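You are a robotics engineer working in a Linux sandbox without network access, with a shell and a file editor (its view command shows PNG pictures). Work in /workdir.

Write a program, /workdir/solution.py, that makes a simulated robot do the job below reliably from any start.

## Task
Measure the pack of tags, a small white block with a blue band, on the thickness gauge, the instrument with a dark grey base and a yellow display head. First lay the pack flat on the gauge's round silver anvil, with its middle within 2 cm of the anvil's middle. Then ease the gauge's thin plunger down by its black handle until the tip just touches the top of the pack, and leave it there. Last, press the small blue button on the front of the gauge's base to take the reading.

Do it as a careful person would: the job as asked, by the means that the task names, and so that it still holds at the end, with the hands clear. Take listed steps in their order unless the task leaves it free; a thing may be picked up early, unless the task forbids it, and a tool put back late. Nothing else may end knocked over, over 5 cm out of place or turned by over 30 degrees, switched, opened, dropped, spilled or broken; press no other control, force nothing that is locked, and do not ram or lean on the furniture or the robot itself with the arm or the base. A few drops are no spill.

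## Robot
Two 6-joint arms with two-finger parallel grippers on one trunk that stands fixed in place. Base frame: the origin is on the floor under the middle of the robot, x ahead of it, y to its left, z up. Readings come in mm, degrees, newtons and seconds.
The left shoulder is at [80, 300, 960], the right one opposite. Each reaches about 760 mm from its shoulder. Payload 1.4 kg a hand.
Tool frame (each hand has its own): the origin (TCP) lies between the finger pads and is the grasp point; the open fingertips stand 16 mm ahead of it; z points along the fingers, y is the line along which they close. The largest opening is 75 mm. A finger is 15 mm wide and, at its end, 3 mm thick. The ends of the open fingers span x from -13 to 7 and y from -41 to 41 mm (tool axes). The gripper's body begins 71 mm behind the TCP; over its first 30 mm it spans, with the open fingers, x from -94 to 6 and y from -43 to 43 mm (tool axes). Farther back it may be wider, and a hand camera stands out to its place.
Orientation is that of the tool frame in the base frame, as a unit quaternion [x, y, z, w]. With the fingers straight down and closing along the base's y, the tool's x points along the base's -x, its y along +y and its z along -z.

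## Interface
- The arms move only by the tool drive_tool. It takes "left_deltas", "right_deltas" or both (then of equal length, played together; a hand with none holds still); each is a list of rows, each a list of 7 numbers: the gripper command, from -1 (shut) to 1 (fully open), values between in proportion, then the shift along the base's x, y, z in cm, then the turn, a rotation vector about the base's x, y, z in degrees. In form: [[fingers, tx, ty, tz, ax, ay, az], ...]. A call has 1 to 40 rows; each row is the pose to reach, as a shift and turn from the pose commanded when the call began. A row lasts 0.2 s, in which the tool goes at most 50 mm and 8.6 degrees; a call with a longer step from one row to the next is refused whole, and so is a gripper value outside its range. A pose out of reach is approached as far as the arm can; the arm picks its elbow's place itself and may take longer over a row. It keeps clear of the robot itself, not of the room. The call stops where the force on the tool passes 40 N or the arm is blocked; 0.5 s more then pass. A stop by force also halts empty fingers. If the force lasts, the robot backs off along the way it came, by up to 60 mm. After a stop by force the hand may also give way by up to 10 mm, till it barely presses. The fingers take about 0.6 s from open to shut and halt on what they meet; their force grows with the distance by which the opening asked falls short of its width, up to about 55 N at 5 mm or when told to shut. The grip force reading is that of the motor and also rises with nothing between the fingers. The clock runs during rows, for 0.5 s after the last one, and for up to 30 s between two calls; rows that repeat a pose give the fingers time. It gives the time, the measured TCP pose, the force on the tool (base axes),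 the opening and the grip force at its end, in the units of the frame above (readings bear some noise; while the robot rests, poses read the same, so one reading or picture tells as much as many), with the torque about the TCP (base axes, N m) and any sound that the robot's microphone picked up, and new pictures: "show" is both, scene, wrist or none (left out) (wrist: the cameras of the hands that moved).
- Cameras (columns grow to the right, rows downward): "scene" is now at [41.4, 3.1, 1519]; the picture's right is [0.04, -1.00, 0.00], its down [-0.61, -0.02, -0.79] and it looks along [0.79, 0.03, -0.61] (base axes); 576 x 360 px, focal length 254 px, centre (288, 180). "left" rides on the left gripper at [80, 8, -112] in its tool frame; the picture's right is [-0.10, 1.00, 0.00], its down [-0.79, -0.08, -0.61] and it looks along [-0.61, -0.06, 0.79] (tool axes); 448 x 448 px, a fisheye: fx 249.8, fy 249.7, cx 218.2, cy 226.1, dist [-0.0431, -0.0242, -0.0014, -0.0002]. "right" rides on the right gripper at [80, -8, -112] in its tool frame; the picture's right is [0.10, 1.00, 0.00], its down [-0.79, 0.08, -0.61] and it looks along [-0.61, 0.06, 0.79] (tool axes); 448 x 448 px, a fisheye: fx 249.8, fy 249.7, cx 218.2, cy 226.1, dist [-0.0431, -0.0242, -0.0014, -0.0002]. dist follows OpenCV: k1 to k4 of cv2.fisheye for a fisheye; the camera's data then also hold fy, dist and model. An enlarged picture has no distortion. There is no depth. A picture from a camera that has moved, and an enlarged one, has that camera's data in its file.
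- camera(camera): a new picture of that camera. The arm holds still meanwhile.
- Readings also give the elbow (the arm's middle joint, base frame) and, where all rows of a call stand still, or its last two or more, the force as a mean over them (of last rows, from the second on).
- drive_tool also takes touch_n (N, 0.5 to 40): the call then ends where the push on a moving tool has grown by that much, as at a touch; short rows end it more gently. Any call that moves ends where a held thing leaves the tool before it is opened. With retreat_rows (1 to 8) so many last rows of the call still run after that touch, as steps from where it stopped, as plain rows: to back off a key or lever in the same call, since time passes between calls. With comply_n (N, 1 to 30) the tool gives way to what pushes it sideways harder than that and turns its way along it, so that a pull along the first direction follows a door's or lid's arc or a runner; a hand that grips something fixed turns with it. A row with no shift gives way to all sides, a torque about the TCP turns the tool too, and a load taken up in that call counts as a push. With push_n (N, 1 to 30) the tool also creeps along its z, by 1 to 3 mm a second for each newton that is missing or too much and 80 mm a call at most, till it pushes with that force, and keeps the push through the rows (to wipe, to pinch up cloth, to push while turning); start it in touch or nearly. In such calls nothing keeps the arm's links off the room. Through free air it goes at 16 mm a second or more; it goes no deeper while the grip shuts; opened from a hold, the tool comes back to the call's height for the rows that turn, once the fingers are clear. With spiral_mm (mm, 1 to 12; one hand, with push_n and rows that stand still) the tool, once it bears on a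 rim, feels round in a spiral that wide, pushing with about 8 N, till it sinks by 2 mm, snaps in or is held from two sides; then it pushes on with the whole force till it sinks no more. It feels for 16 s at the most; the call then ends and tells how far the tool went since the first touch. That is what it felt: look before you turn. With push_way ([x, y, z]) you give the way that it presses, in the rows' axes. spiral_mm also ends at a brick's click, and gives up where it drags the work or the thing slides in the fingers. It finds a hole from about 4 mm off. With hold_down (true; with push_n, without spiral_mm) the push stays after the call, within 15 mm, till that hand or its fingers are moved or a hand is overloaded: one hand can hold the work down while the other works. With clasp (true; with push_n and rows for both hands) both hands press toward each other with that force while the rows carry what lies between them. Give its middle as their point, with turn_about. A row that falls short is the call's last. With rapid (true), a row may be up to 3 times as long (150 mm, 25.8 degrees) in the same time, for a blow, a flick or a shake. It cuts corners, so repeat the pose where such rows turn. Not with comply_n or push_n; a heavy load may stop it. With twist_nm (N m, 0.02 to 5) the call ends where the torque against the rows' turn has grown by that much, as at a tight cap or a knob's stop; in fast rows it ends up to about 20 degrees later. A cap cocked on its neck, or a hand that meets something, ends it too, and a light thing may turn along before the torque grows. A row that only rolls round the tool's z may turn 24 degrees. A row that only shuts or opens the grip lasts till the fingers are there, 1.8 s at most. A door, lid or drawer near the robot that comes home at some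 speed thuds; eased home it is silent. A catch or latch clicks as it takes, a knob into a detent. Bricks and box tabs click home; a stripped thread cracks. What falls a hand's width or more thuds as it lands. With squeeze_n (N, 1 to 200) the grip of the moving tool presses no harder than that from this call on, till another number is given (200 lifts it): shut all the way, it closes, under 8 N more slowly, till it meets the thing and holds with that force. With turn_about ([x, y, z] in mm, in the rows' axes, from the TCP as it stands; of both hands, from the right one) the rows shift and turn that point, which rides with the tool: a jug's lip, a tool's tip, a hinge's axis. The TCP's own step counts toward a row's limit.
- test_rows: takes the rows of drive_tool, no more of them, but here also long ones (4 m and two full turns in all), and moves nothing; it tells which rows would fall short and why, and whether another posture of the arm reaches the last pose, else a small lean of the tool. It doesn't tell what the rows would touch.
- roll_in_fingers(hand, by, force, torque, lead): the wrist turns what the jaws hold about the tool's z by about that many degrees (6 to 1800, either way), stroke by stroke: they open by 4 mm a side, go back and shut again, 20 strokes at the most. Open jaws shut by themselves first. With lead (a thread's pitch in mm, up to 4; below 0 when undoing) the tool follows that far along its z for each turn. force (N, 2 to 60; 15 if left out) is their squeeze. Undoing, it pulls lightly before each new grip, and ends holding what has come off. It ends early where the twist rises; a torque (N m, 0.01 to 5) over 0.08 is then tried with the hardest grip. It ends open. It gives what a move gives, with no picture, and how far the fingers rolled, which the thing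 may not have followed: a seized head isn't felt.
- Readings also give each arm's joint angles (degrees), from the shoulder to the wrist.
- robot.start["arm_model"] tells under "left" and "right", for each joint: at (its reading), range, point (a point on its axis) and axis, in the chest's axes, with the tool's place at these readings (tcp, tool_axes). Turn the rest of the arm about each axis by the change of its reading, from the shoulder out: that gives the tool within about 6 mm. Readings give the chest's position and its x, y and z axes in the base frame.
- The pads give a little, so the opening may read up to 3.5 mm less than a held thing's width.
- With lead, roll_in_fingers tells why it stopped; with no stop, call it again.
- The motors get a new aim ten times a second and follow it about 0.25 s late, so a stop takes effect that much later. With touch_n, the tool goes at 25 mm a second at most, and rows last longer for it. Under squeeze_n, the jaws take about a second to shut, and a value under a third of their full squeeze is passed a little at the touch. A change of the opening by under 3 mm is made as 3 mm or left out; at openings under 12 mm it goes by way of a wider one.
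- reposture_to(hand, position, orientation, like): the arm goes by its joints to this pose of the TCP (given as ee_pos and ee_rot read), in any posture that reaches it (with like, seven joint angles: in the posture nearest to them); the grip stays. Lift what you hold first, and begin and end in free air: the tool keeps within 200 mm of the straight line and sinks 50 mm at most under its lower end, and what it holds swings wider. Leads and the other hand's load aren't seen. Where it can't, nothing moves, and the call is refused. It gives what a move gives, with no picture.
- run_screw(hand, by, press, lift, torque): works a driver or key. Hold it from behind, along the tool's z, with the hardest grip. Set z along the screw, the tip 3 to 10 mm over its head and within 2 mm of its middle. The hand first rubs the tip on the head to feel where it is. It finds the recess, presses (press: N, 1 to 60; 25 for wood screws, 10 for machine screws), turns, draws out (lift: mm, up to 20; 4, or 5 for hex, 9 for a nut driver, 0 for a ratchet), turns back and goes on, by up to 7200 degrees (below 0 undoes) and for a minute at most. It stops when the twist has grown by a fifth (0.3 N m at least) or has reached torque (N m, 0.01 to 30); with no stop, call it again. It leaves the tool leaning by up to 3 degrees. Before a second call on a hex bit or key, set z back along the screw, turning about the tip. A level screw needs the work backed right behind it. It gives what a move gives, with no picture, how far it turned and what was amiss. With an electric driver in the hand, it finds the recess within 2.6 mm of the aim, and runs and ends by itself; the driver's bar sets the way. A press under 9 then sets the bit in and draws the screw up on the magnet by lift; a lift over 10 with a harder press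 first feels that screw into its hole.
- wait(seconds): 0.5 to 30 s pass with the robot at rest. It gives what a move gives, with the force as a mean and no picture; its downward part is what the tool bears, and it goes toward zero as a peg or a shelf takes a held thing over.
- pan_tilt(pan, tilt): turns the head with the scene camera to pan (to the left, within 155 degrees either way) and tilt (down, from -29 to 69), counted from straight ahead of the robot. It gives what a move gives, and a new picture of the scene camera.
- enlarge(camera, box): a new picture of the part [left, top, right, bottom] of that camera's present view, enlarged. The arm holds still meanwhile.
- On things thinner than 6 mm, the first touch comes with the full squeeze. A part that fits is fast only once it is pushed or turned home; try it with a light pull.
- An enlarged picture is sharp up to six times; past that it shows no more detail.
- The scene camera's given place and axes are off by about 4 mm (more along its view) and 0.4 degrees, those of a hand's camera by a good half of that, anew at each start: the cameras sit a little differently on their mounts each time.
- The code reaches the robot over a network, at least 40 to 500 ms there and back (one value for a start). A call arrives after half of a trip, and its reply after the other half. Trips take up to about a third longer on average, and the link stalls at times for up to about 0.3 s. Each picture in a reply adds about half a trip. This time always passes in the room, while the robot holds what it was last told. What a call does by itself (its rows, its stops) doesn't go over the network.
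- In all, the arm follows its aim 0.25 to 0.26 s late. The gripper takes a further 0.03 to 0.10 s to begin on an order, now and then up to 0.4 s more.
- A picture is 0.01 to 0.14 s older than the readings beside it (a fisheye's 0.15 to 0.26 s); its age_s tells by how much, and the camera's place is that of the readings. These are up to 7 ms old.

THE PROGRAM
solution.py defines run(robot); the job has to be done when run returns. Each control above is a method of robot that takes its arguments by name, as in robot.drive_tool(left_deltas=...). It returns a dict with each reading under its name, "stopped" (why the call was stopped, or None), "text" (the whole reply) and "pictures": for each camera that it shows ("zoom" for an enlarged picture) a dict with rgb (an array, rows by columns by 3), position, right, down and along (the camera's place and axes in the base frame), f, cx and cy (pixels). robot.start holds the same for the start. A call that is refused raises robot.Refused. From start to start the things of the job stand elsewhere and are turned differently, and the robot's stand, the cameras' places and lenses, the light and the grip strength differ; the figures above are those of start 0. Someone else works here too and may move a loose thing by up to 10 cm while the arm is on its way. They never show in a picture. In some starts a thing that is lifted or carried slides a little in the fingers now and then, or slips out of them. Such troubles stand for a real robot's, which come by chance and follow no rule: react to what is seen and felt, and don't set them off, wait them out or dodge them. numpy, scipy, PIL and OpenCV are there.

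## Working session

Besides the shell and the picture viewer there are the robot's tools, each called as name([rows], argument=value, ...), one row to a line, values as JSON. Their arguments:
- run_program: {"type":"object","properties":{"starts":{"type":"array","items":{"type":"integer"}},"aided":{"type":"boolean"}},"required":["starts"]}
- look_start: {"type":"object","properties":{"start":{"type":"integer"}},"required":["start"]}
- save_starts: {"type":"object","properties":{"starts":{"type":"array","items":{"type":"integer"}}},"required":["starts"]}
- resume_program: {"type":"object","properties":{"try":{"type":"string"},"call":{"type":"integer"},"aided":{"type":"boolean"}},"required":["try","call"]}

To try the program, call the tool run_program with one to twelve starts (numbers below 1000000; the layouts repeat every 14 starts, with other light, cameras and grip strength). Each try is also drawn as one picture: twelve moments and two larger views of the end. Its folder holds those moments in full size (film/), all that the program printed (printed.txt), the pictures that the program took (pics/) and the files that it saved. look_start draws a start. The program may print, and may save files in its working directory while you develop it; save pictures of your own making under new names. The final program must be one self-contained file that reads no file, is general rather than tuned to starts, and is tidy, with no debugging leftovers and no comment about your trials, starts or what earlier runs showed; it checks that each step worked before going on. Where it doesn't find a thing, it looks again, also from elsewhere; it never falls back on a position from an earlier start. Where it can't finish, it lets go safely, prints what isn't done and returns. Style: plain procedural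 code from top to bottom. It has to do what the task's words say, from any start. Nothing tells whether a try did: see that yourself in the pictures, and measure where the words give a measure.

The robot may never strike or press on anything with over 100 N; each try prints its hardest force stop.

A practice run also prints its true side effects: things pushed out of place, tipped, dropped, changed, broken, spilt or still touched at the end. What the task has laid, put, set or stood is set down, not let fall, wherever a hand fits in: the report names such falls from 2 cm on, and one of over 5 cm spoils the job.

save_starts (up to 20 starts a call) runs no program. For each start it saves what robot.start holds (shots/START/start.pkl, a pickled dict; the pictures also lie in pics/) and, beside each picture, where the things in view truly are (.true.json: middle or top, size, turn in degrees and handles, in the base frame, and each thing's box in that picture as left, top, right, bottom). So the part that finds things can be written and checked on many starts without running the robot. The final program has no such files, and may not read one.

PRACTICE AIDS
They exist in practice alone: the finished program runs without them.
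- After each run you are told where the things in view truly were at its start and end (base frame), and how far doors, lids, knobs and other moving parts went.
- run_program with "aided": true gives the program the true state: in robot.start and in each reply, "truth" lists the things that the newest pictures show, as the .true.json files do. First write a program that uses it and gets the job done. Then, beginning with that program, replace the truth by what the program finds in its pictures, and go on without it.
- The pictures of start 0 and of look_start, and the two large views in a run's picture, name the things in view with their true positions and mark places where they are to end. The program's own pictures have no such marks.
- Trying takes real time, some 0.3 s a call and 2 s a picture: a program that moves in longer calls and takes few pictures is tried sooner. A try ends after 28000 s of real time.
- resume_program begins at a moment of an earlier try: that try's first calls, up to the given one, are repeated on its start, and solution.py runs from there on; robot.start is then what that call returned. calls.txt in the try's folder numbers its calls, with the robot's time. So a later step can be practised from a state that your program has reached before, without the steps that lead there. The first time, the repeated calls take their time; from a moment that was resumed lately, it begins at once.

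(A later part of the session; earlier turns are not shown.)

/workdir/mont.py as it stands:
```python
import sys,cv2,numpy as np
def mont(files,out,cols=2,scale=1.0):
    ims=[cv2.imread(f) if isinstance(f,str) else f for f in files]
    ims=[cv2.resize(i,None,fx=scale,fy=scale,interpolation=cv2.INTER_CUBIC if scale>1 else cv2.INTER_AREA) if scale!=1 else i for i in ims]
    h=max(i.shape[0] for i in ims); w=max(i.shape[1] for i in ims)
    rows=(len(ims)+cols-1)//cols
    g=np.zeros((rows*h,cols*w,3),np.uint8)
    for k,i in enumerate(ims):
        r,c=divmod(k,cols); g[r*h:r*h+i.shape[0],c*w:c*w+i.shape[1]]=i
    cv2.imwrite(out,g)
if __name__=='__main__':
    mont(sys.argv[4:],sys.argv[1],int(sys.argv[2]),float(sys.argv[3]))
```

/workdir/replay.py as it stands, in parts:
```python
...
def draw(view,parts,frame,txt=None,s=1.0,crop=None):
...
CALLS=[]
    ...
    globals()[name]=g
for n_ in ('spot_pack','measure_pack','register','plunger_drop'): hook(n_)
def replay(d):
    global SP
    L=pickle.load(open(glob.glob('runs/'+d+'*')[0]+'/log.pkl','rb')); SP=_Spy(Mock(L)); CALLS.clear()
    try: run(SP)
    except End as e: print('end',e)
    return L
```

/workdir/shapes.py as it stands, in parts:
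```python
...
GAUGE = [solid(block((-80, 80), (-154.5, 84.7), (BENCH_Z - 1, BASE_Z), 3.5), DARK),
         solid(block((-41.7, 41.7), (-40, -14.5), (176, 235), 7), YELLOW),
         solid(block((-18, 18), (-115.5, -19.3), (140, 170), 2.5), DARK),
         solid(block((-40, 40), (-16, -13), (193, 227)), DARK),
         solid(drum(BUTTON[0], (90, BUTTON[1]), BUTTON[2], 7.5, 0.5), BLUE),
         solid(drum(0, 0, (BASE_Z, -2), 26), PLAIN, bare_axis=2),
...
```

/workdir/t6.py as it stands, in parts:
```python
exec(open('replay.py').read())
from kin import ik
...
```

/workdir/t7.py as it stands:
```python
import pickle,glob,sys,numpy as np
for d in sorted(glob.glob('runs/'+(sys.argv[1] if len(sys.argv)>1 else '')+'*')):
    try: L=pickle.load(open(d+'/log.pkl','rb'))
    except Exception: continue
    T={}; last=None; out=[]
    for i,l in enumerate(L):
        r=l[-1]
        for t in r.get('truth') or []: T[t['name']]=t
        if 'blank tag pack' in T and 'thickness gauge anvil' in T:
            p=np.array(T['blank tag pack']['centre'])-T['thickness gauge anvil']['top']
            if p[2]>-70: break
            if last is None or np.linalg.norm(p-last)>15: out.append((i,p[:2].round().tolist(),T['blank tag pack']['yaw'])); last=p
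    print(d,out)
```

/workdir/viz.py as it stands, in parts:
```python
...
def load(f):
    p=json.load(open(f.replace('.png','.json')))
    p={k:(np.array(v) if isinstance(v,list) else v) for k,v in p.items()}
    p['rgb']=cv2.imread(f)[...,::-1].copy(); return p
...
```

```bash
cd /workdir; python3 t7.py 013; grep -v "reg \|#.* down \|handle \|button " runs/013_start49/dev.txt | cut -c1-170 | sed -n 20,75p
```

```text
runs/013_start43 [(0, [-23.0, 147.0], -180.0)]
runs/013_start44 [(0, [-60.0, 157.0], -180.0), (20, [-78.0, 225.0], 177.0), (21, [-85.0, 252.0], 177.0)]
runs/013_start45 [(0, [-94.0, 144.0], -180.0)]
runs/013_start48 [(0, [-59.0, 217.0], -180.0)]
runs/013_start49 [(0, [-40.0, 171.0], -180.0)]
runs/013_start51 [(0, [-85.0, 170.0], -180.0), (20, [-30.0, 154.0], -179.0)]
runs/013_start52 [(0, [-51.0, 152.0], -180.0), (20, [31.0, 192.0], 179.0)]
runs/013_start53 [(0, [-78.0, 158.0], -180.0)]
runs/013_start54 [(0, [-36.0, 165.0], -180.0)]
runs/013_start55 [(0, [-56.0, 220.0], -180.0), (54, [-86.0, 211.0], 171.0)]
  plunger [27. 49.] [ 58. 154.] [ 0.6 -0.8 -4. ]
#106 state False 4.0 F [ 4.4  1.3 -0.2] w 49.0   | pack [-40. 171. -75.] -180.0 0 pl 0.1 bt -0.0
  pack scene [29. 36.] [29. 44.] 0.88 (array([-40.7, 172.3, -74.9]), array([ 0.1, -0.1,  0.4]))
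   grasp [9.5 0.  0. ]
  pack right [27. 31.] [27. 42.] 0.84 (array([-43.4, 171.9, -74.6]), array([-0. , -0.1,  0.2]))
  meas [57. 68.] [ 60. 103.] 0.82 [-44.7 172.  -73.9] [ 0.2 -0.7  0.6] diff [-1.2  0.1  0.7] [ 0.2 -0.6  0.4]
   grasp [9.5 0.  0. ]
  pack right [30. 41.] [31. 50.] 0.87 (array([-42. , 171.6, -75. ]), array([ -0. ,  -0.1, 179.1]))
  meas [52. 66.] [55. 95.] 0.84 [-39.4 172.4 -75.1] [  0.5  -0.2 179.5] diff [-2.7 -0.8 -0.1] [-0.1 -0.4  0.4]
   grasp [9.5 0.  0. ]
#120 shut [-2.8 -0.1  0.3] 0.5 F [-1.6  0.3  0.8] w 54.0   | pack [-40. 170. -75.] -180.0 0 pl 0.1 bt -0.0
  meas [32. 51.] [52. 77.] 0.61 [-25.1  73.7  -4.3] [-2.2  0.8  0. ] diff [-0.2  0.4 -8.6] [-1.1 -1.7  0.3]
#123 held  F [ 5.1  3.3 -1.6] w 54.0   | pack [-27.  74.   4.] -179.0 3 pl 0.1 bt -0.0
#127 settled [-0.8 -0.  -1.8] 0.4 13.2 F [ 5.3  2.7 -0.5] w 54.0   | pack [-16.  70.  35.] -179.0 2 pl 0.1 bt -0.0
  meas [49. 63.] [53. 77.] 0.86 [-14.3  70.   27.6] [-0.1  0.8 -0.1] diff [-0.6  0.3  0.4] [-0.4  1.1  0.1]
#129 held  F [ 5.3  2.7 -0.5] w 54.0   | pack [-16.  70.  35.] -179.0 2 pl 0.1 bt -0.0
#130 settled [1.7 1.1 2.8] 0.7 4.6 F [5.5 2.4 0.3] w 54.0   | pack [-8. 30. 31.] -180.0 2 pl 0.1 bt -0.0
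  meas [50. 55.] [54. 78.] 0.82 [-6.6 31.1 24.3] [ 0.   0.4 -0.2] diff [0.7 0.2 1.1] [-0.2 -0.3 -0. ]
#132 held  F [5.5 2.4 0.3] w 54.0   | pack [-8. 30. 31.] -180.0 2 pl 0.1 bt -0.0
#133 settled [-0.7 -1.1 -0.6] 0.5 2.7 F [ 4.3  2.5 -2.1] w 54.0   | pack [-6.  0. 30.] -180.0 2 pl 0.1 bt -0.0
  meas [49. 58.] [52. 78.] 0.85 [-5.1  0.8 25.2] [-0.2  0.7 -0.5] diff [-0.6  0.2  2. ] [-0.3  0.5  0. ]
#135 held  F [ 4.4  2.5 -2.1] w 54.0   | pack [-6.  0. 30.] -180.0 2 pl 0.1 bt -0.0
#136 settled [ 0.8  0.7 -0.1] 0.2 4.9 F [ 5.4  1.8 -1.5] w 54.0   | pack [-8. -2. 21.] -179.0 2 pl 0.1 bt -0.0
  meas [46. 52.] [52. 76.] 0.79 [-7.1 -1.  15.9] [ 0.3 -0.4  0.4] diff [-0.1  0.3 -0.7] [ 0.1 -0.4 -0. ]
#138 held  F [ 5.3  1.9 -1.5] w 54.0   | pack [-8. -2. 21.] -179.0 2 pl 0.1 bt -0.0
#139 opened  F [ 2.4  1.4 -0.9] w 75.0   | pack [-8. -1. 15.] -177.0 0 pl 0.1 bt -0.0
  meas [43. 73.] [ 81. 124.] 0.54 [-5.   1.1 14.1] [ 1.7 -0.6  7.3] diff [-5.   1.1 -0.9] [ 1.7 -0.6  7.3]
  plunger [ 31. 129.] [ 58. 152.] [ 1.1  0.5 -3.9]
#143 state True 3.9 F [ 4.1  0.2 -0.6] w 75.0   | pack [-8. -1. 15.] -177.0 0 pl 0.1 bt -0.0
  meas [53. 74.] [ 95. 129.] 0.55 [-6.4 -2.6 13.6] [ 1.6 -0.6  1.9] diff [-6.4 -2.6 -1.4] [ 1.6 -0.6  1.9]
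  plunger [ 31. 122.] [ 57. 156.] [  1.5  -1.  -24.1]
#165 state True 24.1 F [ 3.   1.6 -0.9] w 48.7   | pack [-8. -1. 15.] -177.0 0 pl 20.0 bt -0.0
#175 press [-0.5 -4.9 -1.3] 1.5 F [ 8.7  7.2 -1.4] w 0.0   | pack [-8. -1. 15.] -177.0 0 pl 20.0 bt 0.4
#176 press [-0.5 -2.6 -0.8] 1.6 F [ 4.5  5.7 -0.5] w 0.0  ['heard: click'] | pack [-8. -1. 15.] -177.0 0 pl 20.0 bt 2.2
#177 off [ 1.  17.3  4.8] 2.9 F [ 0.6  0.1 -2.2] w 0.0   | pack [-8. -1. 15.] -177.0 0 pl 20.0 bt -0.0
  meas [41. 32.] [84. 84.] 0.44 [-5.2 -2.5 15.4] [1.4 1.2 4.3] diff [-5.2 -2.5  0.4] [1.4 1.2 4.3]
  plunger [22. 26.] [ 33. 119.] [  0.1   0.3 -24.3]
#180 state False 24.3 F [ 0.6  0.1 -2.2] w 0.0   | pack [-8. -1. 15.] -177.0 0 pl 20.0 bt -0.0
  meas [55. 64.] [ 91. 133.] 0.55 [-4.6 -4.  12.3] [-0.1 -1.1  4.5] diff [-4.6 -4.  -2.7] [-0.1 -1.1  4.5]
  plunger [ 34. 124.] [ 58. 153.] [ 1.6 -1.  -3.8]
#211 state True 3.8 F [3.8 1.8 0.6] w 49.2   | pack [-8. -1. 15.] -177.0 0 pl 0.1 bt -0.0
  meas [50. 75.] [ 86. 132.] 0.57 [-6.3 -2.9 13.8] [ 0.8 -0.7  1.9] diff [-6.3 -2.9 -1.2] [ 0.8 -0.7  1.9]
  plunger [ 32. 121.] [ 57. 156.] [  1.6  -1.1 -24.1]
#233 state True 24.1 F [ 2.2  2.3 -0.6] w 49.0   | pack [-8. -1. 15.] -177.0 0 pl 20.0 bt -0.0
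#243 press [-0.4 -4.9 -1. ] 1.5 F [ 3.6  5.7 -0. ] w 0.0   | pack [-8. -1. 15.] -177.0 0 pl 20.0 bt 1.3
#244 press [-0.6 -2.6 -0.9] 1.6 F [ 3.6  5.9 -0.9] w 0.0  ['heard: click'] | pack [-8. -1. 15.] -177.0 0 pl 20.0 bt 3.0
#245 off [ 0.  19.5  6.2] 3.1 F [ 1.1  0.5 -2.4] w 0.0   | pack [-8. -1. 15.] -177.0 0 pl 20.0 bt -0.0
  meas [41. 32.] [82. 84.] 0.45 [-5.2 -2.3 15.3] [1.5 1.5 4.3] diff [-5.2 -2.3  0.3] [1.5 1.5 4.3]
  plunger [22. 55.] [ 32. 118.] [ -0.2   0.2 -24.5]
#248 state False 24.5 F [ 1.2  0.5 -2.4] w 0.0   | pack [-8. -1. 15.] -177.0 0 pl 20.0 bt -0.0
Not done: laying the pack on the anvil; easing the plunger down; pressing the button
```

```bash
cd /workdir; grep -v "#.* down \|handle \|button " runs/013_start55/dev.txt | cut -c1-190 | head -90
```

```text
  gauge 266 290.0 [ 625.7 -280.1  951.8] [-0.6  0.2  0.1]
  reg left 113 140 [1.3 6.1 5. ] [ 0.3 -2.3 -0.1]
  reg left 299 367 [ 0.1 -1.8 -1.4] [ 0.1  0.3 -0.1]
  reg right 161 174 [ 3.6 -6.1 -9. ] [ 0.3 -3.4  0.4]
  reg right 159 174 [ 0.  -0.3  0.1] [ 0.  -0.  -0.1]
  meas [ 3. 68.] [ 92. 122.] 0.21 [-13.9   3.7  15.7] [-3.4  0.1 -2.7] diff [-13.9   3.7   0.7] [-3.4  0.1 -2.7]
  plunger [ 48. 120.] [ 52. 134.] [-0.3  0.8 -0.6]
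#13 state False 0.6 F [ 0.6 -0.7  0.8] w 75.1   | pack [-56. 220. -75.] -180.0 0 pl 0.1 bt -0.0
  pack scene [29. 36.] [37. 44.] 0.76 (array([-57.5, 220.9, -75.1]), array([-0.1, -0. ,  0. ]))
   grasp [9.5 0.  0. ]
  reg right 124 170 [ 6.3 -4.3  4.1] [1.8 0.2 0.1]
  pack right [27. 23.] [27. 44.] 0.77 (array([-59.2, 221.9, -74. ]), array([0.1, 0.1, 0.2]))
  meas [55. 61.] [ 57. 100.] 0.82 [-61.9 221.8 -72.9] [ 0.6 -0.2  1. ] diff [-2.7  0.   1. ] [ 0.6 -0.2  0.8]
   grasp [9.5 0.  0. ]
  reg right 81 105 [ 0.9  4.1 -0.1] [ 0.1 -0.1 -0.3]
  pack right [32. 38.] [32. 52.] 0.85 (array([-57.4, 220.9, -75.2]), array([ 0. , -0.2, -0.8]))
  meas [52. 57.] [54. 92.] 0.81 [-54.5 221.7 -75.6] [ 0.1  0.2 -0.2] diff [ 2.9  0.9 -0.4] [0.1 0.4 0.5]
   grasp [9.5 0.  0. ]
#27 shut [-0.4  0.7  1.5] 0.3 F [-1.9 -0.8  1.4] w 53.9   | pack [-56. 221. -75.] 179.0 0 pl 0.1 bt -0.0
Setback: the right hand was stopped: stopped in row 6 (right hand): the held thing left the tool; the commanded pose is now the measured one
#29 opened  F [ 0.2  0.4 -0.2] w 75.1   | pack [-67. 214. -75.] 180.0 0 pl 0.1 bt -0.0
  reg right 169 186 [ -6.9   0.5 -12.2] [-1.8 -0.4 -0.1]
  meas [ 6. 81.] [ 89. 120.] 0.27 [-13.2   6.5  12.6] [ 3.  -0.2 -1.3] diff [-13.2   6.5  -2.4] [ 3.  -0.2 -1.3]
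  plunger [ 51. 131.] [ 51. 139.] [ 0.9  0.9 -0.1]
#34 state False 0.1 F [2.4 0.5 1.4] w 75.1   | pack [-67. 214. -75.] 180.0 0 pl 0.1 bt -0.0
  pack scene [31. 34.] [37. 45.] 0.76 (array([-68.5, 215. , -75.1]), array([ -0.1,   0.1, 179.6]))
   grasp [9.5 0.  0. ]
  reg right 131 181 [ 5.8 -6.   5.1] [1.7 0.6 0.3]
  pack right [28. 28.] [28. 44.] 0.82 (array([-70.1, 215.8, -73.8]), array([ 0. , -0.1, -1. ]))
  meas [53. 56.] [55. 96.] 0.8 [-67.2 216.1 -74.4] [ 0.1 -0.1 -1.1] diff [ 2.9  0.4 -0.6] [ 0.1  0.  -0.2]
   grasp [9.5 0.  0. ]
  reg right 86 118 [ 1.3  3.4 -0. ] [ 0.1 -0.1 -0.4]
  pack right [33. 35.] [33. 52.] 0.84 (array([-69.8, 216.3, -74.8]), array([ 0.2, -0.1,  0.8]))
  meas [49. 55.] [53. 92.] 0.78 [-66.2 215.7 -75.3] [ 0.1  0.2 -0.9] diff [ 3.7 -0.6 -0.5] [-0.1  0.4 -1.7]
   grasp [9.5 0.  0. ]
#53 shut [0.2 0.9 0.8] 0.4 F [ 2.1  0.9 -0.4] w 53.9   | pack [-67. 213. -75.] 180.0 0 pl 0.1 bt -0.0
Setback: the right hand was stopped: stopped in row 8 (right hand): the held thing left the tool; the commanded pose is now the measured one
#55 opened  F [-0.1  1.   0.1] w 75.1   | pack [-86. 211. -75.] 171.0 0 pl 0.1 bt -0.0
  reg right 165 188 [ -7.3   0.4 -12.2] [-1.8 -0.5 -0. ]
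  meas [ 5. 84.] [ 89. 120.] 0.28 [-12.8   7.4  12.8] [ 3.1 -0.2 -1. ] diff [-12.8   7.4  -2.2] [ 3.1 -0.2 -1. ]
  plunger [37. 48.] [ 51. 138.] [ 0.9  0.7 -0.1]
#60 state False 0.1 F [2.1 1.4 0.7] w 75.1   | pack [-86. 211. -75.] 171.0 0 pl 0.1 bt -0.0
  pack scene [30. 36.] [30. 47.] 0.87 (array([-88.1, 211.5, -75.2]), array([ 0. , -0. , -8.5]))
   grasp [9.5 0.  0. ]
  reg right 143 181 [ 5.9 -5.1  5.9] [1.9 0.8 0.3]
  pack right [27. 22.] [27. 44.] 0.77 (array([-88.3, 213.2, -74.4]), array([  0.1,   0.1, 169.9]))
  meas [54. 73.] [55. 98.] 0.87 [-88.8 213.6 -73.8] [  0.4  -0.2 170.8] diff [ 0.6 -0.3  0.5] [-0.2 -0.2  0.8]
   grasp [9.5 0.  0. ]
  reg right 148 178 [ 1.7  3.5 -1.4] [ 0.   0.  -0.2]
  pack right [31. 36.] [32. 52.] 0.82 (array([-89.5, 213.1, -75.4]), array([ 0.1, -0. , -8.5]))
  meas [49. 71.] [53. 91.] 0.85 [-84.3 212.1 -76.1] [ -0.3  -0.2 -10.4] diff [ 5.3 -0.1 -0.8] [-0.3 -0.2 -2. ]
   grasp [9.5 0.  0. ]
#74 shut [-0.8 -0.   0.8] 0.3 F [-2.2 -1.6  1.6] w 53.9   | pack [-86. 213. -75.] 169.0 0 pl 0.1 bt -0.0
  reg right 157 210 [ 0.9  1.3 -4.2] [-1.4 -0.7  0.7]
  meas [41. 71.] [42. 73.] 0.94 [-39.2  72.3 -13.3] [ 0.8  5.1 -0.1] diff [-5.6  0.2 -1.3] [-0.1  0.4  0.6]
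#77 held  F [ 0.8  0.7 -3.9] w 53.9   | pack [-41.  72. -13.] -179.0 5 pl 0.1 bt -0.0
#78 settled [ 2.2 -0.3  0.9] 0.8 12.8 F [-2.1  0.4 -3.1] w 53.9   | pack [-21.  70.  25.] -179.0 1 pl 0.1 bt -0.0
  reg right 209 258 [-3.5  1.5  0.7] [-0.1 -0.1 -0.5]
  meas [49. 66.] [50. 74.] 0.92 [-18.8  70.5  24.5] [-0.   0.4  1.3] diff [1.9 0.2 0. ] [ 0.2 -0.2  0.2]
#80 held  F [-2.1  0.4 -3.1] w 53.9   | pack [-20.  70.  25.] -179.0 1 pl 0.1 bt -0.0
#82 settled [-1.1  0.4 -2.8] 0.5 5.0 F [-3.9  0.4 -1.1] w 53.9   | pack [-6. 32. 29.] 180.0 1 pl 0.1 bt -0.0
  reg right 173 234 [-0.7  0.1  1.3] [-0.3 -0.3  0. ]
  meas [43. 67.] [51. 75.] 0.83 [-4.1 31.9 28.4] [ 0.3 -0.3  0. ] diff [1.5 0.2 0.2] [-0.1 -0.1  0. ]
#84 held  F [-3.9  0.4 -1. ] w 53.9   | pack [-6. 32. 29.] 180.0 1 pl 0.1 bt -0.0
#85 settled [-2.1 -1.4  1.2] 0.4 5.7 F [-0.7  1.3 -1.8] w 53.9   | pack [-5.  2. 21.] 180.0 1 pl 0.1 bt -0.0
  reg right 170 209 [ 0.9  1.  -0.2] [-0.1  0.3  0.2]
  meas [51. 65.] [53. 74.] 0.9 [-3.5  2.4 20.7] [ 0.6  0.1 -0.2] diff [-0.4  0.1 -0. ] [0.2 0.2 0.2]
#87 held  F [-0.7  1.3 -1.8] w 53.9   | pack [-5.  2. 21.] 180.0 1 pl 0.1 bt -0.0
#88 settled [-0.9 -0.2  0.1] 0.3 5.3 F [ 3.2  0.2 -0.9] w 53.9   | pack [-7.  0. 15.] -180.0 0 pl 0.1 bt -0.0
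  reg right 192 210 [ 1.3 -0.6 -0.1] [-0.1 -0.3 -0.1]
  meas [51. 72.] [51. 76.] 0.95 [-4.4  0.  15. ] [ 0.  -0.1  0.5] diff [-0.6  0.2 -0.1] [-0.2 -0.4  0.2]
#90 held  F [ 3.1  0.2 -0.9] w 53.9   | pack [-7.  0. 15.] -180.0 0 pl 0.1 bt -0.0
#91 opened  F [ 4.   0.9 -0.2] w 74.8   | pack [-7.  0. 15.] -180.0 0 pl 0.1 bt -0.0
  reg right 188 232 [-3.2 -2.5 -4.5] [ 0.2  0.1 -0.1]
  meas [ 70. 116.] [ 86. 130.] 0.83 [-4.5  0.3 14.9] [-0.4 -0.2  0.7] diff [-4.5  0.3 -0.1] [-0.4 -0.2  0.7]
  plunger [45. 53.] [ 58. 143.] [ 0.5  0.5 -0.2]
#95 state True 0.2 F [ 3.1 -0.1  0.7] w 74.8   | pack [-7.  0. 15.] -180.0 0 pl 0.1 bt -0.0
  reg right 146 188 [ 8.1  1.9 -2.6] [ 0.6  0.8 -0.3]
  reg right 129 151 [-0.6  2.7  1.2] [-0.  0. -0.]
  reg right 115 144 [ 0.3 -0.   1.6] [-0.3 -0.2  0. ]
  reg right 103 127 [ 0.3 -0.   1. ] [-0.1 -0.  -0. ]
  reg right 165 233 [ 2.  -3.1 -4.9] [ 0.2  0.1 -0. ]
  meas [ 86. 109.] [ 97. 131.] 0.85 [-4.  -2.  14.6] [-0.5 -0.2 -0.1] diff [-4.  -2.  -0.4] [-0.5 -0.2 -0.1]
  plunger [ 47. 113.] [ 59. 157.] [  0.1   0.1 -20. ]
#119 state True 20.0 F [ 4.2  0.9 -2.9] w 48.7   | pack [-7.  0. 15.] -180.0 0 pl 20.0 bt -0.0
  reg right 160 203 [-7.9 -0.8  8.1] [0.9 0.3 0.1]
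  reg right 126 180 [-0.9  9.2  5.2] [-0.7 -1.6  0.8]
  reg right 117 172 [ 1.8 -2.4 -3. ] [ 0.2 -1.   1. ]
#130 press [-0.4 -5.5 -0.1] 1.3 F [ 4.4  4.2 -0.7] w 0.0   | pack [-7.  0. 15.] -180.0 0 pl 20.0 bt -0.0
#131 press [-0.6 -3.4 -0.4] 2.0 F [ 3.2  4.2 -0.5] w 0.0   | pack [-7.  0. 15.] -180.0 0 pl 20.0 bt 1.1
```

```bash
cd /workdir; grep -H "reg left" runs/013*/dev.txt runs/010*/dev.txt | cut -c1-120; cat > t8.py <<'E'
exec(open('replay.py').read())
import io,contextlib
ims=[]
for d in sys.argv[1:]:
    with contextlib.redirect_stdout(io.StringIO()):
        _ns=next_step
        def next_step(rig): raise KeyboardInterrupt
        try: replay(d)
        except KeyboardInterrupt: pass
    for n,i,a,r in CALLS:
        if n=='register' and a[1]['source']=='left': ims.append(draw(a[1],GAUGE,np.eye(4),d,crop=200 if 'dist' in a[1] else None))
mont(ims,'m.png',2,1.6)
E
python3 t8.py 013_start49
```

```text
runs/013_start43/dev.txt:  reg left 97 142 [  0.4   0.4 -12.1] [-0.1  3.3  0.7]
runs/013_start43/dev.txt:  reg left 251 366 [ 0.3 -4.6 -0.2] [-0.2  0.3 -0.4]
runs/013_start44/dev.txt:  reg left 104 144 [ 5.9 -6.8 -2.7] [-0.4 -5.1 -0.8]
runs/013_start44/dev.txt:  reg left 276 365 [-0.5 -1.9  0.2] [-0.   0.  -0.2]
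runs/013_start45/dev.txt:  reg left 111 143 [ 17.3   1.3 -28.5] [-2.5 -2.  -0.6]
runs/013_start45/dev.txt:  reg left 268 363 [ 0.  -2.3 -1.1] [ 0.2  0.3 -0.3]
runs/013_start48/dev.txt:  reg left 113 139 [ -2.2  10.4 -12. ] [-0.9  1.1  1.1]
runs/013_start48/dev.txt:  reg left 297 365 [ 0.3 -2.1 -1. ] [ 0.2  0.3 -0.2]
runs/013_start49/dev.txt:  reg left 107 139 [13.1  3.2  8.7] [ 2.2  0.4 -0. ]
runs/013_start49/dev.txt:  reg left 229 362 [-0.8 -1.5 -1.4] [0.6 0.5 0.2]
runs/013_start51/dev.txt:  reg left 109 144 [  7.6   2.5 -20.8] [-1.1  2.4  1. ]
runs/013_start51/dev.txt:  reg left 274 366 [-0.2 -1.2 -0.6] [ 0.2  0.2 -0.1]
runs/013_start52/dev.txt:  reg left 109 141 [0.5 4.7 9.7] [1.7 5.5 1.2]
runs/013_start52/dev.txt:  reg left 267 363 [ 0.2 -2.5 -0.3] [-0.3  0.1 -0.5]
runs/013_start53/dev.txt:  reg left 111 140 [ 13.5   9.1 -13.4] [-0.6  5.2  0.3]
runs/013_start53/dev.txt:  reg left 278 366 [ 0.2 -1.6 -1.1] [-0.2  0.2 -0.2]
runs/013_start54/dev.txt:  reg left 97 139 [-12.7  19.8 -51.7] [-2.4  5.   2.5]
runs/013_start54/dev.txt:  reg left 277 349 [ 0.8 -5.6  0.2] [-0.7 -0.   0.1]
runs/013_start55/dev.txt:  reg left 113 140 [1.3 6.1 5. ] [ 0.3 -2.3 -0.1]
runs/013_start55/dev.txt:  reg left 299 367 [ 0.1 -1.8 -1.4] [ 0.1  0.3 -0.1]
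runs/010_start0/dev.txt:  reg left 112 143 [ 16.1   0.2 -11.6] [-1.6 -2.8 -1.3]
runs/010_start0/dev.txt:  reg left 289 367 [ 0.5 -3.5 -0.9] [ 0.1  0.3 -0.4]
runs/010_start1/dev.txt:  reg left 103 141 [ 7.4  1.7 -9.2] [-0.   2.8  0.2]
runs/010_start1/dev.txt:  reg left 264 368 [ 0.3 -2.7 -0.9] [ 0.   0.3 -0.1]
runs/010_start2/dev.txt:  reg left 109 141 [13.7  0.3 -5.3] [-0.4 -5.1 -0.8]
runs/010_start2/dev.txt:  reg left 270 364 [ 0.3 -1.8 -1.6] [-0.1  0.3 -0.3]
runs/010_start3/dev.txt:  reg left 112 144 [  7.1  -7.7 -26.8] [-2.6 -1.7 -0.3]
runs/010_start3/dev.txt:  reg left 277 365 [-0.1 -1.7 -1. ] [ 0.2  0.2 -0.1]
runs/010_start4/dev.txt:  reg left 114 139 [24.8  0.1 27.2] [ 1.6 -3.3 -2.9]
runs/010_start4/dev.txt:  reg left 288 362 [ 1.1 -2.9 -1.8] [ 0.1  0.5 -0.4]
runs/010_start5/dev.txt:  reg left 117 144 [ 12.5  -1.2 -11.9] [-0.8 -2.  -1. ]
runs/010_start5/dev.txt:  reg left 298 365 [ 0.6 -2.6 -1.2] [-0.1  0.2 -0.5]
runs/010_start7/dev.txt:  reg left 97 138 [-1.4 10.2 -5.7] [ 0.4 -0.7  0.3]
runs/010_start7/dev.txt:  reg left 260 369 [ 1.3 -3.1 -0.8] [-0.1  0.3 -0.2]
runs/010_start8/dev.txt:  reg left 118 140 [-3.3  8.6 -1.6] [ 0.2 -4.2  0.9]
runs/010_start8/dev.txt:  reg left 308 367 [ 0.2 -2.3 -1. ] [ 0.1  0.2 -0.3]
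```

View /workdir/m.png

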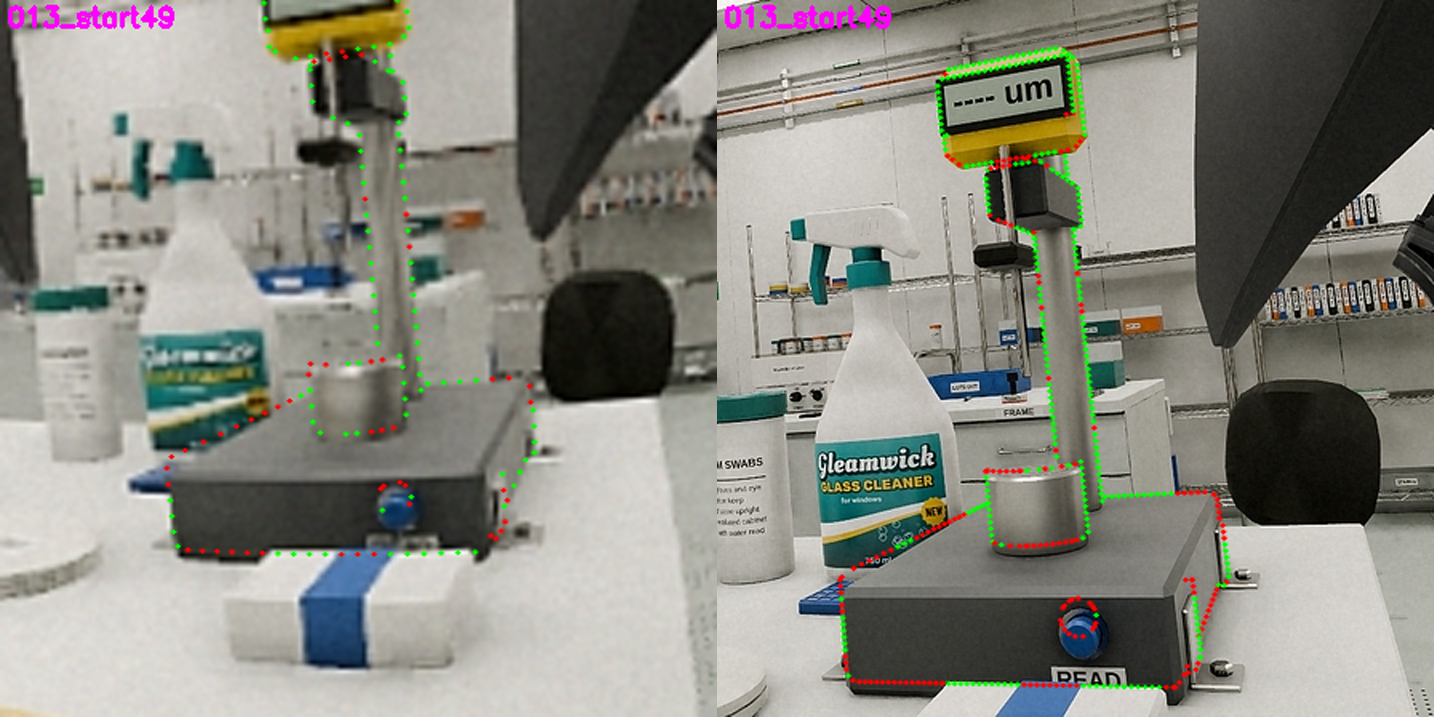

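```bash
cd /workdir; grep -B4 "^Setb" runs/013_start{45,51,52,53}/dev.txt | cut -c1-150; python3 - <<'E'
import pickle,numpy as np
L=pickle.load(open('runs/013_start55/log.pkl','rb'))
for i in (27,28,53,54,74,75):
    n,k,r=L[i]; print(i,n,r['right_ee_pos'],r['right_grip_width'],r['right_grasp_force'],r.get('heard'),r['time'], [ (t['centre'],t['tilt']) for t in r.get('truth') or [] if 'pack' in t['name']])
    if i in(28,54,75): print(np.round(k['right_deltas'],1)[:,1:4].tolist())
print(L[28][2]['text'])
E
```

```text
runs/013_start45/dev.txt-  reg right 195 241 [ 2.  -6.8 -1.6] [ 0.1  2.  -1.6]
runs/013_start45/dev.txt-  meas [73. 58.] [94. 91.] 0.71 [-4.2 -1.1 14.8] [-0.6 -0.2  1.7] diff [-4.2 -1.1 -0.2] [-0.6 -0.2  1.7]
runs/013_start45/dev.txt-  plunger [ 4. 53.] [ 31. 114.] [ -0.3  -0.1 -10. ]
runs/013_start45/dev.txt-#88 state True None F [ 3.9  0.4 -1.5] w 0.0   | pack [-7.  0. 15.] -180.0 0 pl 20.0 bt -0.0
runs/013_start45/dev.txt:Setback: the plunger is not seen
--
runs/013_start51/dev.txt-  reg right 175 214 [ 1.3 -0.5  1.1] [-0.4  0.2 -0.2]
runs/013_start51/dev.txt-  meas [71. 55.] [92. 85.] 0.71 [-4.  -2.6 14.3] [-0.1 -0.3 -0.8] diff [-4.  -2.6 -0.7] [-0.1 -0.3 -0.8]
runs/013_start51/dev.txt-  plunger [ 9. 46.] [ 37. 110.] [-0.2 -0.3 -7.2]
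runs/013_start51/dev.txt-#104 state True None F [-0.5 -2.6 -2.7] w 0.0   | pack [-6. -2. 15.] 178.0 0 pl 20.0 bt -0.0
runs/013_start51/dev.txt:Setback: the plunger is not seen
--
runs/013_start52/dev.txt-  reg right 184 234 [  4.6 -11.4  -3.4] [ 0.1  1.7 -0.6]
runs/013_start52/dev.txt-  meas [64. 55.] [83. 83.] 0.72 [-3.4 -3.4 14.1] [-0.3 -0.2  1.5] diff [-3.4 -3.4 -0.9] [-0.3 -0.2  1.5]
runs/013_start52/dev.txt-  plunger [ 3. 64.] [ 35. 100.] [-0.5 -0.  -5.5]
runs/013_start52/dev.txt-#106 state True None F [ 4.7  1.9 -1. ] w 0.0   | pack [-6. -2. 15.] 180.0 0 pl 20.0 bt -0.0
runs/013_start52/dev.txt:Setback: the plunger is not seen
--
runs/013_start53/dev.txt-  reg right 176 224 [ 3.  -8.3 -2.9] [-0.3  1.8 -1.1]
runs/013_start53/dev.txt-  meas [72. 61.] [89. 85.] 0.76 [-4.6 -0.4 14.2] [-0.6 -0.3  2.6] diff [-4.6 -0.4 -0.8] [-0.6 -0.3  2.6]
runs/013_start53/dev.txt-  plunger [ 8. 42.] [ 37. 111.] [ 0.6 -0.1 -5.5]
runs/013_start53/dev.txt-#88 state True None F [ 4.   1.3 -0.9] w 0.0   | pack [-6.  0. 15.] -178.0 0 pl 20.0 bt -0.0
runs/013_start53/dev.txt:Setback: the plunger is not seen
27 drive_tool [530.5, -49.1, 891.3] 53.9 17.2 None 43.2 [([564.0, -54.0, 875.0], 0)]
28 drive_tool [528.6, -59.6, 948.6] 36.0 0.1 None 45.9 [([553.0, -61.0, 875.0], 0)]
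[[-0.1, -0.0, 1.3], [-0.2, -0.0, 2.7], [-0.2, -0.1, 4.0], [-0.3, -0.1, 5.4], [-0.4, -0.1, 6.7], [-0.1, -1.5, 6.9], [0.3, -2.8, 7.0], [0.6, -4.2, 7.1], [0.9, -5.5, 7.2], [1.3, -6.9, 7.4], [1.6, -8.3, 7.5], [1.9, -9.6, 7.6], [2.2, -11.0, 7.7], [2.6, -12.3, 7.9], [2.5, -13.3, 8.4], [2.5, -14.2, 8.9], [2.5, -15.2, 9.5], [2.5, -15.2, 9.5]]
53 drive_tool [518.3, -54.7, 891.3] 53.9 16.7 None 88.3 [([553.0, -62.0, 875.0], 0)]
54 drive_tool [527.6, -86.6, 959.3] 36.5 0.0 None 91.2 [([534.0, -64.0, 875.0], 0)]
[[-0.1, -0.0, 1.3], [-0.1, -0.0, 2.7], [-0.2, -0.1, 4.0], [-0.3, -0.1, 5.4], [-0.4, -0.1, 6.7], [0.1, -1.4, 6.9], [0.6, -2.7, 7.0], [1.0, -4.0, 7.1], [1.5, -5.3, 7.2], [1.9, -6.6, 7.4], [2.4, -7.9, 7.5], [2.8, -9.2, 7.6], [3.3, -10.5, 7.8], [3.7, -11.8, 7.9], [3.7, -12.7, 8.4], [3.7, -13.6, 9.0], [3.6, -14.6, 9.5], [3.6, -14.6, 9.5]]
74 drive_tool [501.7, -51.5, 889.9] 53.9 16.5 None 126.8 [([534.0, -62.0, 875.0], 0)]
75 drive_tool [548.7, -201.1, 958.3] 53.9 17.5 None 131.3 [([579.0, -202.0, 937.0], 5)]
[[-0.1, -0.0, 1.4], [-0.1, -0.1, 2.7], [-0.2, -0.1, 4.1], [-0.3, -0.2, 5.4], [-0.3, -0.2, 6.8], [0.3, -1.5, 6.9], [1.0, -2.9, 7.1], [1.6, -4.2, 7.2], [2.3, -5.5, 7.3], [2.9, -6.8, 7.5], [3.6, -8.1, 7.6], [4.2, -9.5, 7.7], [4.9, -10.8, 7.9], [5.5, -12.1, 8.0], [5.5, -13.0, 8.5], [5.5, -14.0, 9.1], [5.5, -14.9, 9.6], [5.5, -14.9, 9.6]]
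time: 45.9
left_ee_pos: [510.1, 110.8, 1030.6]
left_ee_rot: [0.485, 0.725, -0.272, 0.406]
left_wrist_force: [-1.9, 0.5, 0.2]
left_wrist_torque: [-0.05, 0.0, 0.0]
left_grip_width: 75.1
left_grasp_force: 0.1
left_joint angles: [11.1, 20.2, 0.0, 83.1, 34.8, 44.6, -38.3]
left_elbow: [168.9, 278.9, 1208.0]
right_ee_pos: [528.6, -59.6, 948.6]
right_ee_rot: [0.006, 0.886, 0.007, 0.464]
right_wrist_force: [0.6, 1.1, 2.3]
right_wrist_torque: [-0.01, 0.08, -0.07]
right_grip_width: 36.0
right_grasp_force: 0.1
right_joint angles: [33.7, 24.8, 0.0, 95.8, 9.0, 116.8, 21.8]
right_elbow: [169.2, -227.1, 1200.1]
right joints allow a turn about the tool's z of: [90.0, -140.0]
chest position: [-0.0, -0.0, 959.9]
chest axes: [[1.0, 0.0, 0.0], [0.0, 1.0, 0.0], [0.0, 0.0, 1.0]]
head pan, tilt: [-12.0, 45.0]
stopped in row 6 (right hand): the held thing left the tool; the commanded pose is now the measured one
```

View /workdir/runs/013_start55/film.png

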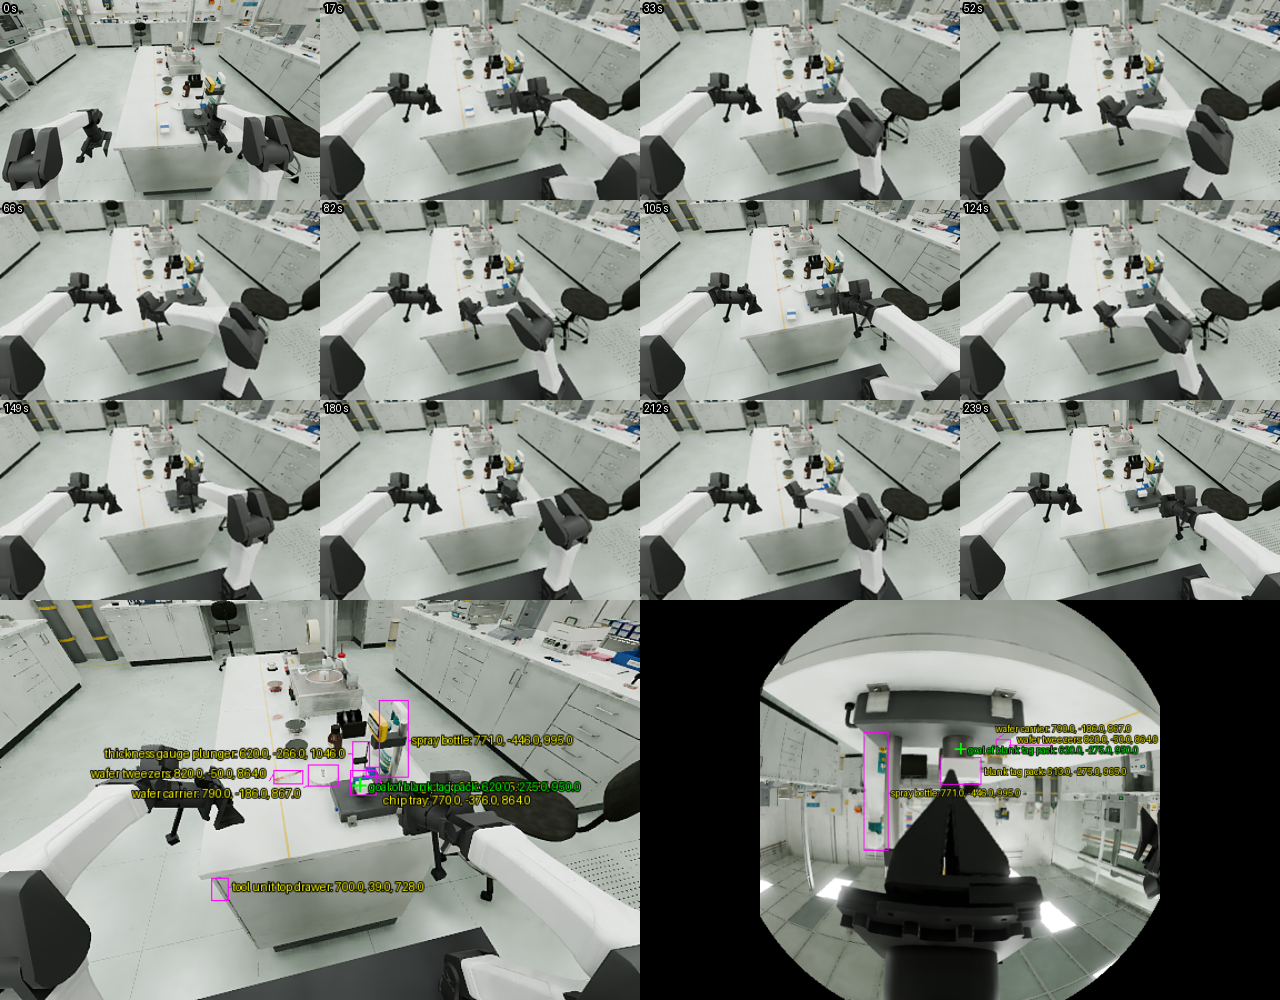

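```bash
cd /workdir; for d in runs/013* runs/010* runs/012*; do echo $d $(grep -A4 " shut " $d/dev.txt | grep -E "held|meas" | tail -2 | sed -E 's/.*diff/diff/; s/.*\| pack/pack/; s/pl .*//' | tr '\n' ' ') $(grep " shut " $d/dev.txt | tail -1 | cut -c1-40); done; python3 - <<'E'
import pickle,numpy as np,glob
for d in sorted(glob.glob('runs/013*')):
    L=pickle.load(open(d+'/log.pkl','rb'))
    for i,(n,k,r) in enumerate(L):
        if k.get('squeeze_n')==18:
            r2=L[i+1][2]; print(d,r['right_grasp_force'],r2['right_grasp_force'],np.round(np.array(r2['right_ee_pos'])-r['right_ee_pos']-10*np.array(L[i+1][1]['right_deltas'][-1][1:4]),1), r2['right_joint angles'])
E
```

```text
runs/013_start43 diff [ 1. 0.2 -1.6] [-0.3 -0.2 -0. ] pack [-28. 73. -4.] -180.0 3 #27 shut [ 0.1 -0.8 2.4] 0.1 F [0.8 0.9
runs/013_start44 diff [ 3.8 0.2 -2.2] [ 0.2 -0.6 -0.1] pack [-26. 67. -11.] -180.0 4 #34 shut [-0.2 -0.8 0.7] 0.3 F [-6.2 -5
runs/013_start45 diff [-1.5 0.3 0.2] [-0.4 -0.5 0.6] pack [-34. 73. -10.] -179.0 5 #28 shut [-0.6 0.9 1.8] 0.4 F [ 0.7 0
runs/013_start48 diff [ 4.3 0.3 -0.7] [-0.1 0. 0.3] pack [-23. 72. -2.] -179.0 4 #27 shut [ 0.8 -0.2 1.2] 0.1 F [-1.7 -1
runs/013_start49 diff [-0.2 0.4 -8.6] [-1.1 -1.7 0.3] pack [-27. 74. 4.] -179.0 3 #120 shut [-2.8 -0.1 0.3] 0.5 F [-1.6
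runs/013_start51 diff [ 2.3 0.3 -2.2] [-0.2 1. 0.5] pack [-27. 68. -7.] -179.0 4 #34 shut [1.1 0.7 0.3] 0.1 F [-0.6 0.
runs/013_start52 diff [ 0.8 0.3 -2.8] [-0.2 1.4 0.3] pack [-27. 69. -10.] -179.0 6 #33 shut [-0.7 0.7 -0.2] 0.5 F [0.4 0.1
runs/013_start53 diff [-4.7 0.2 1.9] [-0.6 0. 0.8] pack [-33. 73. -6.] -178.0 4 #27 shut [-2.1 1.4 0.2] 0.8 F [ 0.7 -0
runs/013_start54 diff [-2.5 0.2 -1. ] [-0.2 0.6 0.7] pack [-24. 72. -6.] -179.0 4 #30 shut [0.1 0.7 4.1] 0.5 F [-3.7 -1.7
runs/013_start55 diff [-5.6 0.2 -1.3] [-0.1 0.4 0.6] pack [-41. 72. -13.] -179.0 5 #74 shut [-0.8 -0. 0.8] 0.3 F [-2.2 -1
runs/010_start0 diff [ 1.5 0.2 -2.2] [-0.4 1.9 0. ] pack [-21. 77. 18.] 180.0 3 #23 shut [ 0.7 -1.5 1.7] 0.2 F [-3.3 -1
runs/010_start1 diff [ 0.9 0.1 -1.7] [-0.1 0.3 0.5] pack [-20. 76. 31.] -179.0 1 #23 shut [0.8 1. 1.8] 0.4 F [-3.1 -1.3
runs/010_start2 diff [ 4.4 0.1 -0.5] [-0.1 -1. -0. ] pack [-17. 77. 25.] 179.0 1 #24 shut [ 0.2 -0. 2.7] 0.3 F [1.1 0.1
runs/010_start3 diff [ 2.9 0.2 -0.4] [-0.2 -0.3 0.1] pack [-15. 76. 15.] 180.0 1 #23 shut [ 0.4 -0.1 1.2] 0.2 F [-1. -0
runs/010_start4 diff [-0.4 0.1 -0.3] [-0.1 -0.4 -0.1] pack [-27. 65. 16.] 179.0 1 #23 shut [0.8 0.2 0.9] 0.3 F [-1.2 0.4
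runs/010_start5 diff [ 1.9 0.2 -1.1] [-0.5 -0.1 0. ] pack [-27. 68. 16.] 179.0 2 #24 shut [-0.7 -0.8 0.7] 0.3 F [-1.2 0
runs/010_start7 diff [ 2. 0.1 -1.9] [0.5 0.1 0.2] pack [-17. 80. 34.] -180.0 1 #24 shut [-1.2 -0.6 1.4] 0.4 F [-2.5 -2
runs/010_start8 diff [ 2.3 0.2 -1. ] [-0.1 -0. 0.1] pack [-20. 78. 25.] 180.0 1 #25 shut [-0.9 0. -0.5] 0.2 F [-0.7 -0
runs/012_start12 diff [3.9 0.1 0.2] [ 0.1 -0.3 0. ] pack [-10. 73. 24.] 179.0 1 #48 shut [-1. 0.2 0.4] 0.3 F [-1.6 -1
runs/013_start43 14.3 15.1 [ -5.   -0.8 -24. ] [27.0, 27.4, 0.0, 87.9, 17.5, 111.1, 16.4]
runs/013_start44 15.9 17.3 [ -5.3  -1.8 -28.7] [22.9, 40.1, 0.0, 68.7, 24.9, 107.0, 14.8]
runs/013_start45 15.0 15.2 [-10.4  -0.5 -26.9] [13.5, 23.0, 0.0, 95.9, 15.3, 100.5, 8.3]
runs/013_start48 16.2 16.3 [ -4.7  -1.7 -26.5] [26.0, 30.1, 0.0, 83.4, 21.6, 110.3, 14.7]
runs/013_start49 16.2 15.9 [ -2.7  -1.3 -20.5] [26.7, 29.2, 0.0, 83.6, 19.8, 111.5, 14.2]
runs/013_start51 15.7 15.5 [ -7.2  -0.6 -24.2] [19.1, 25.4, 0.0, 91.7, 18.1, 104.5, 14.9]
runs/013_start52 15.2 14.7 [ -7.5  -0.4 -25.9] [19.3, 21.8, 0.0, 95.8, 12.4, 102.3, 9.4]
runs/013_start53 15.2 14.9 [ -9.1  -2.8 -26.9] [20.2, 25.0, 0.0, 92.1, 15.9, 105.8, 10.7]
runs/013_start54 16.8 17.2 [ -5.7   0.9 -22.8] [24.1, 30.2, 0.0, 84.5, 20.2, 105.5, 16.0]
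runs/013_start55 17.2 0.1 [-26.8 141.2 -37.5] [33.7, 24.8, 0.0, 95.8, 9.0, 116.8, 21.8]
runs/013_start55 16.7 0.0 [-27.2 114.1 -27.3] [30.8, 20.5, 0.0, 100.0, 7.6, 114.6, 20.1]
runs/013_start55 16.5 17.5 [ -7.6  -0.1 -27.8] [13.9, 17.0, 0.0, 103.1, 8.8, 100.0, 9.5]
```

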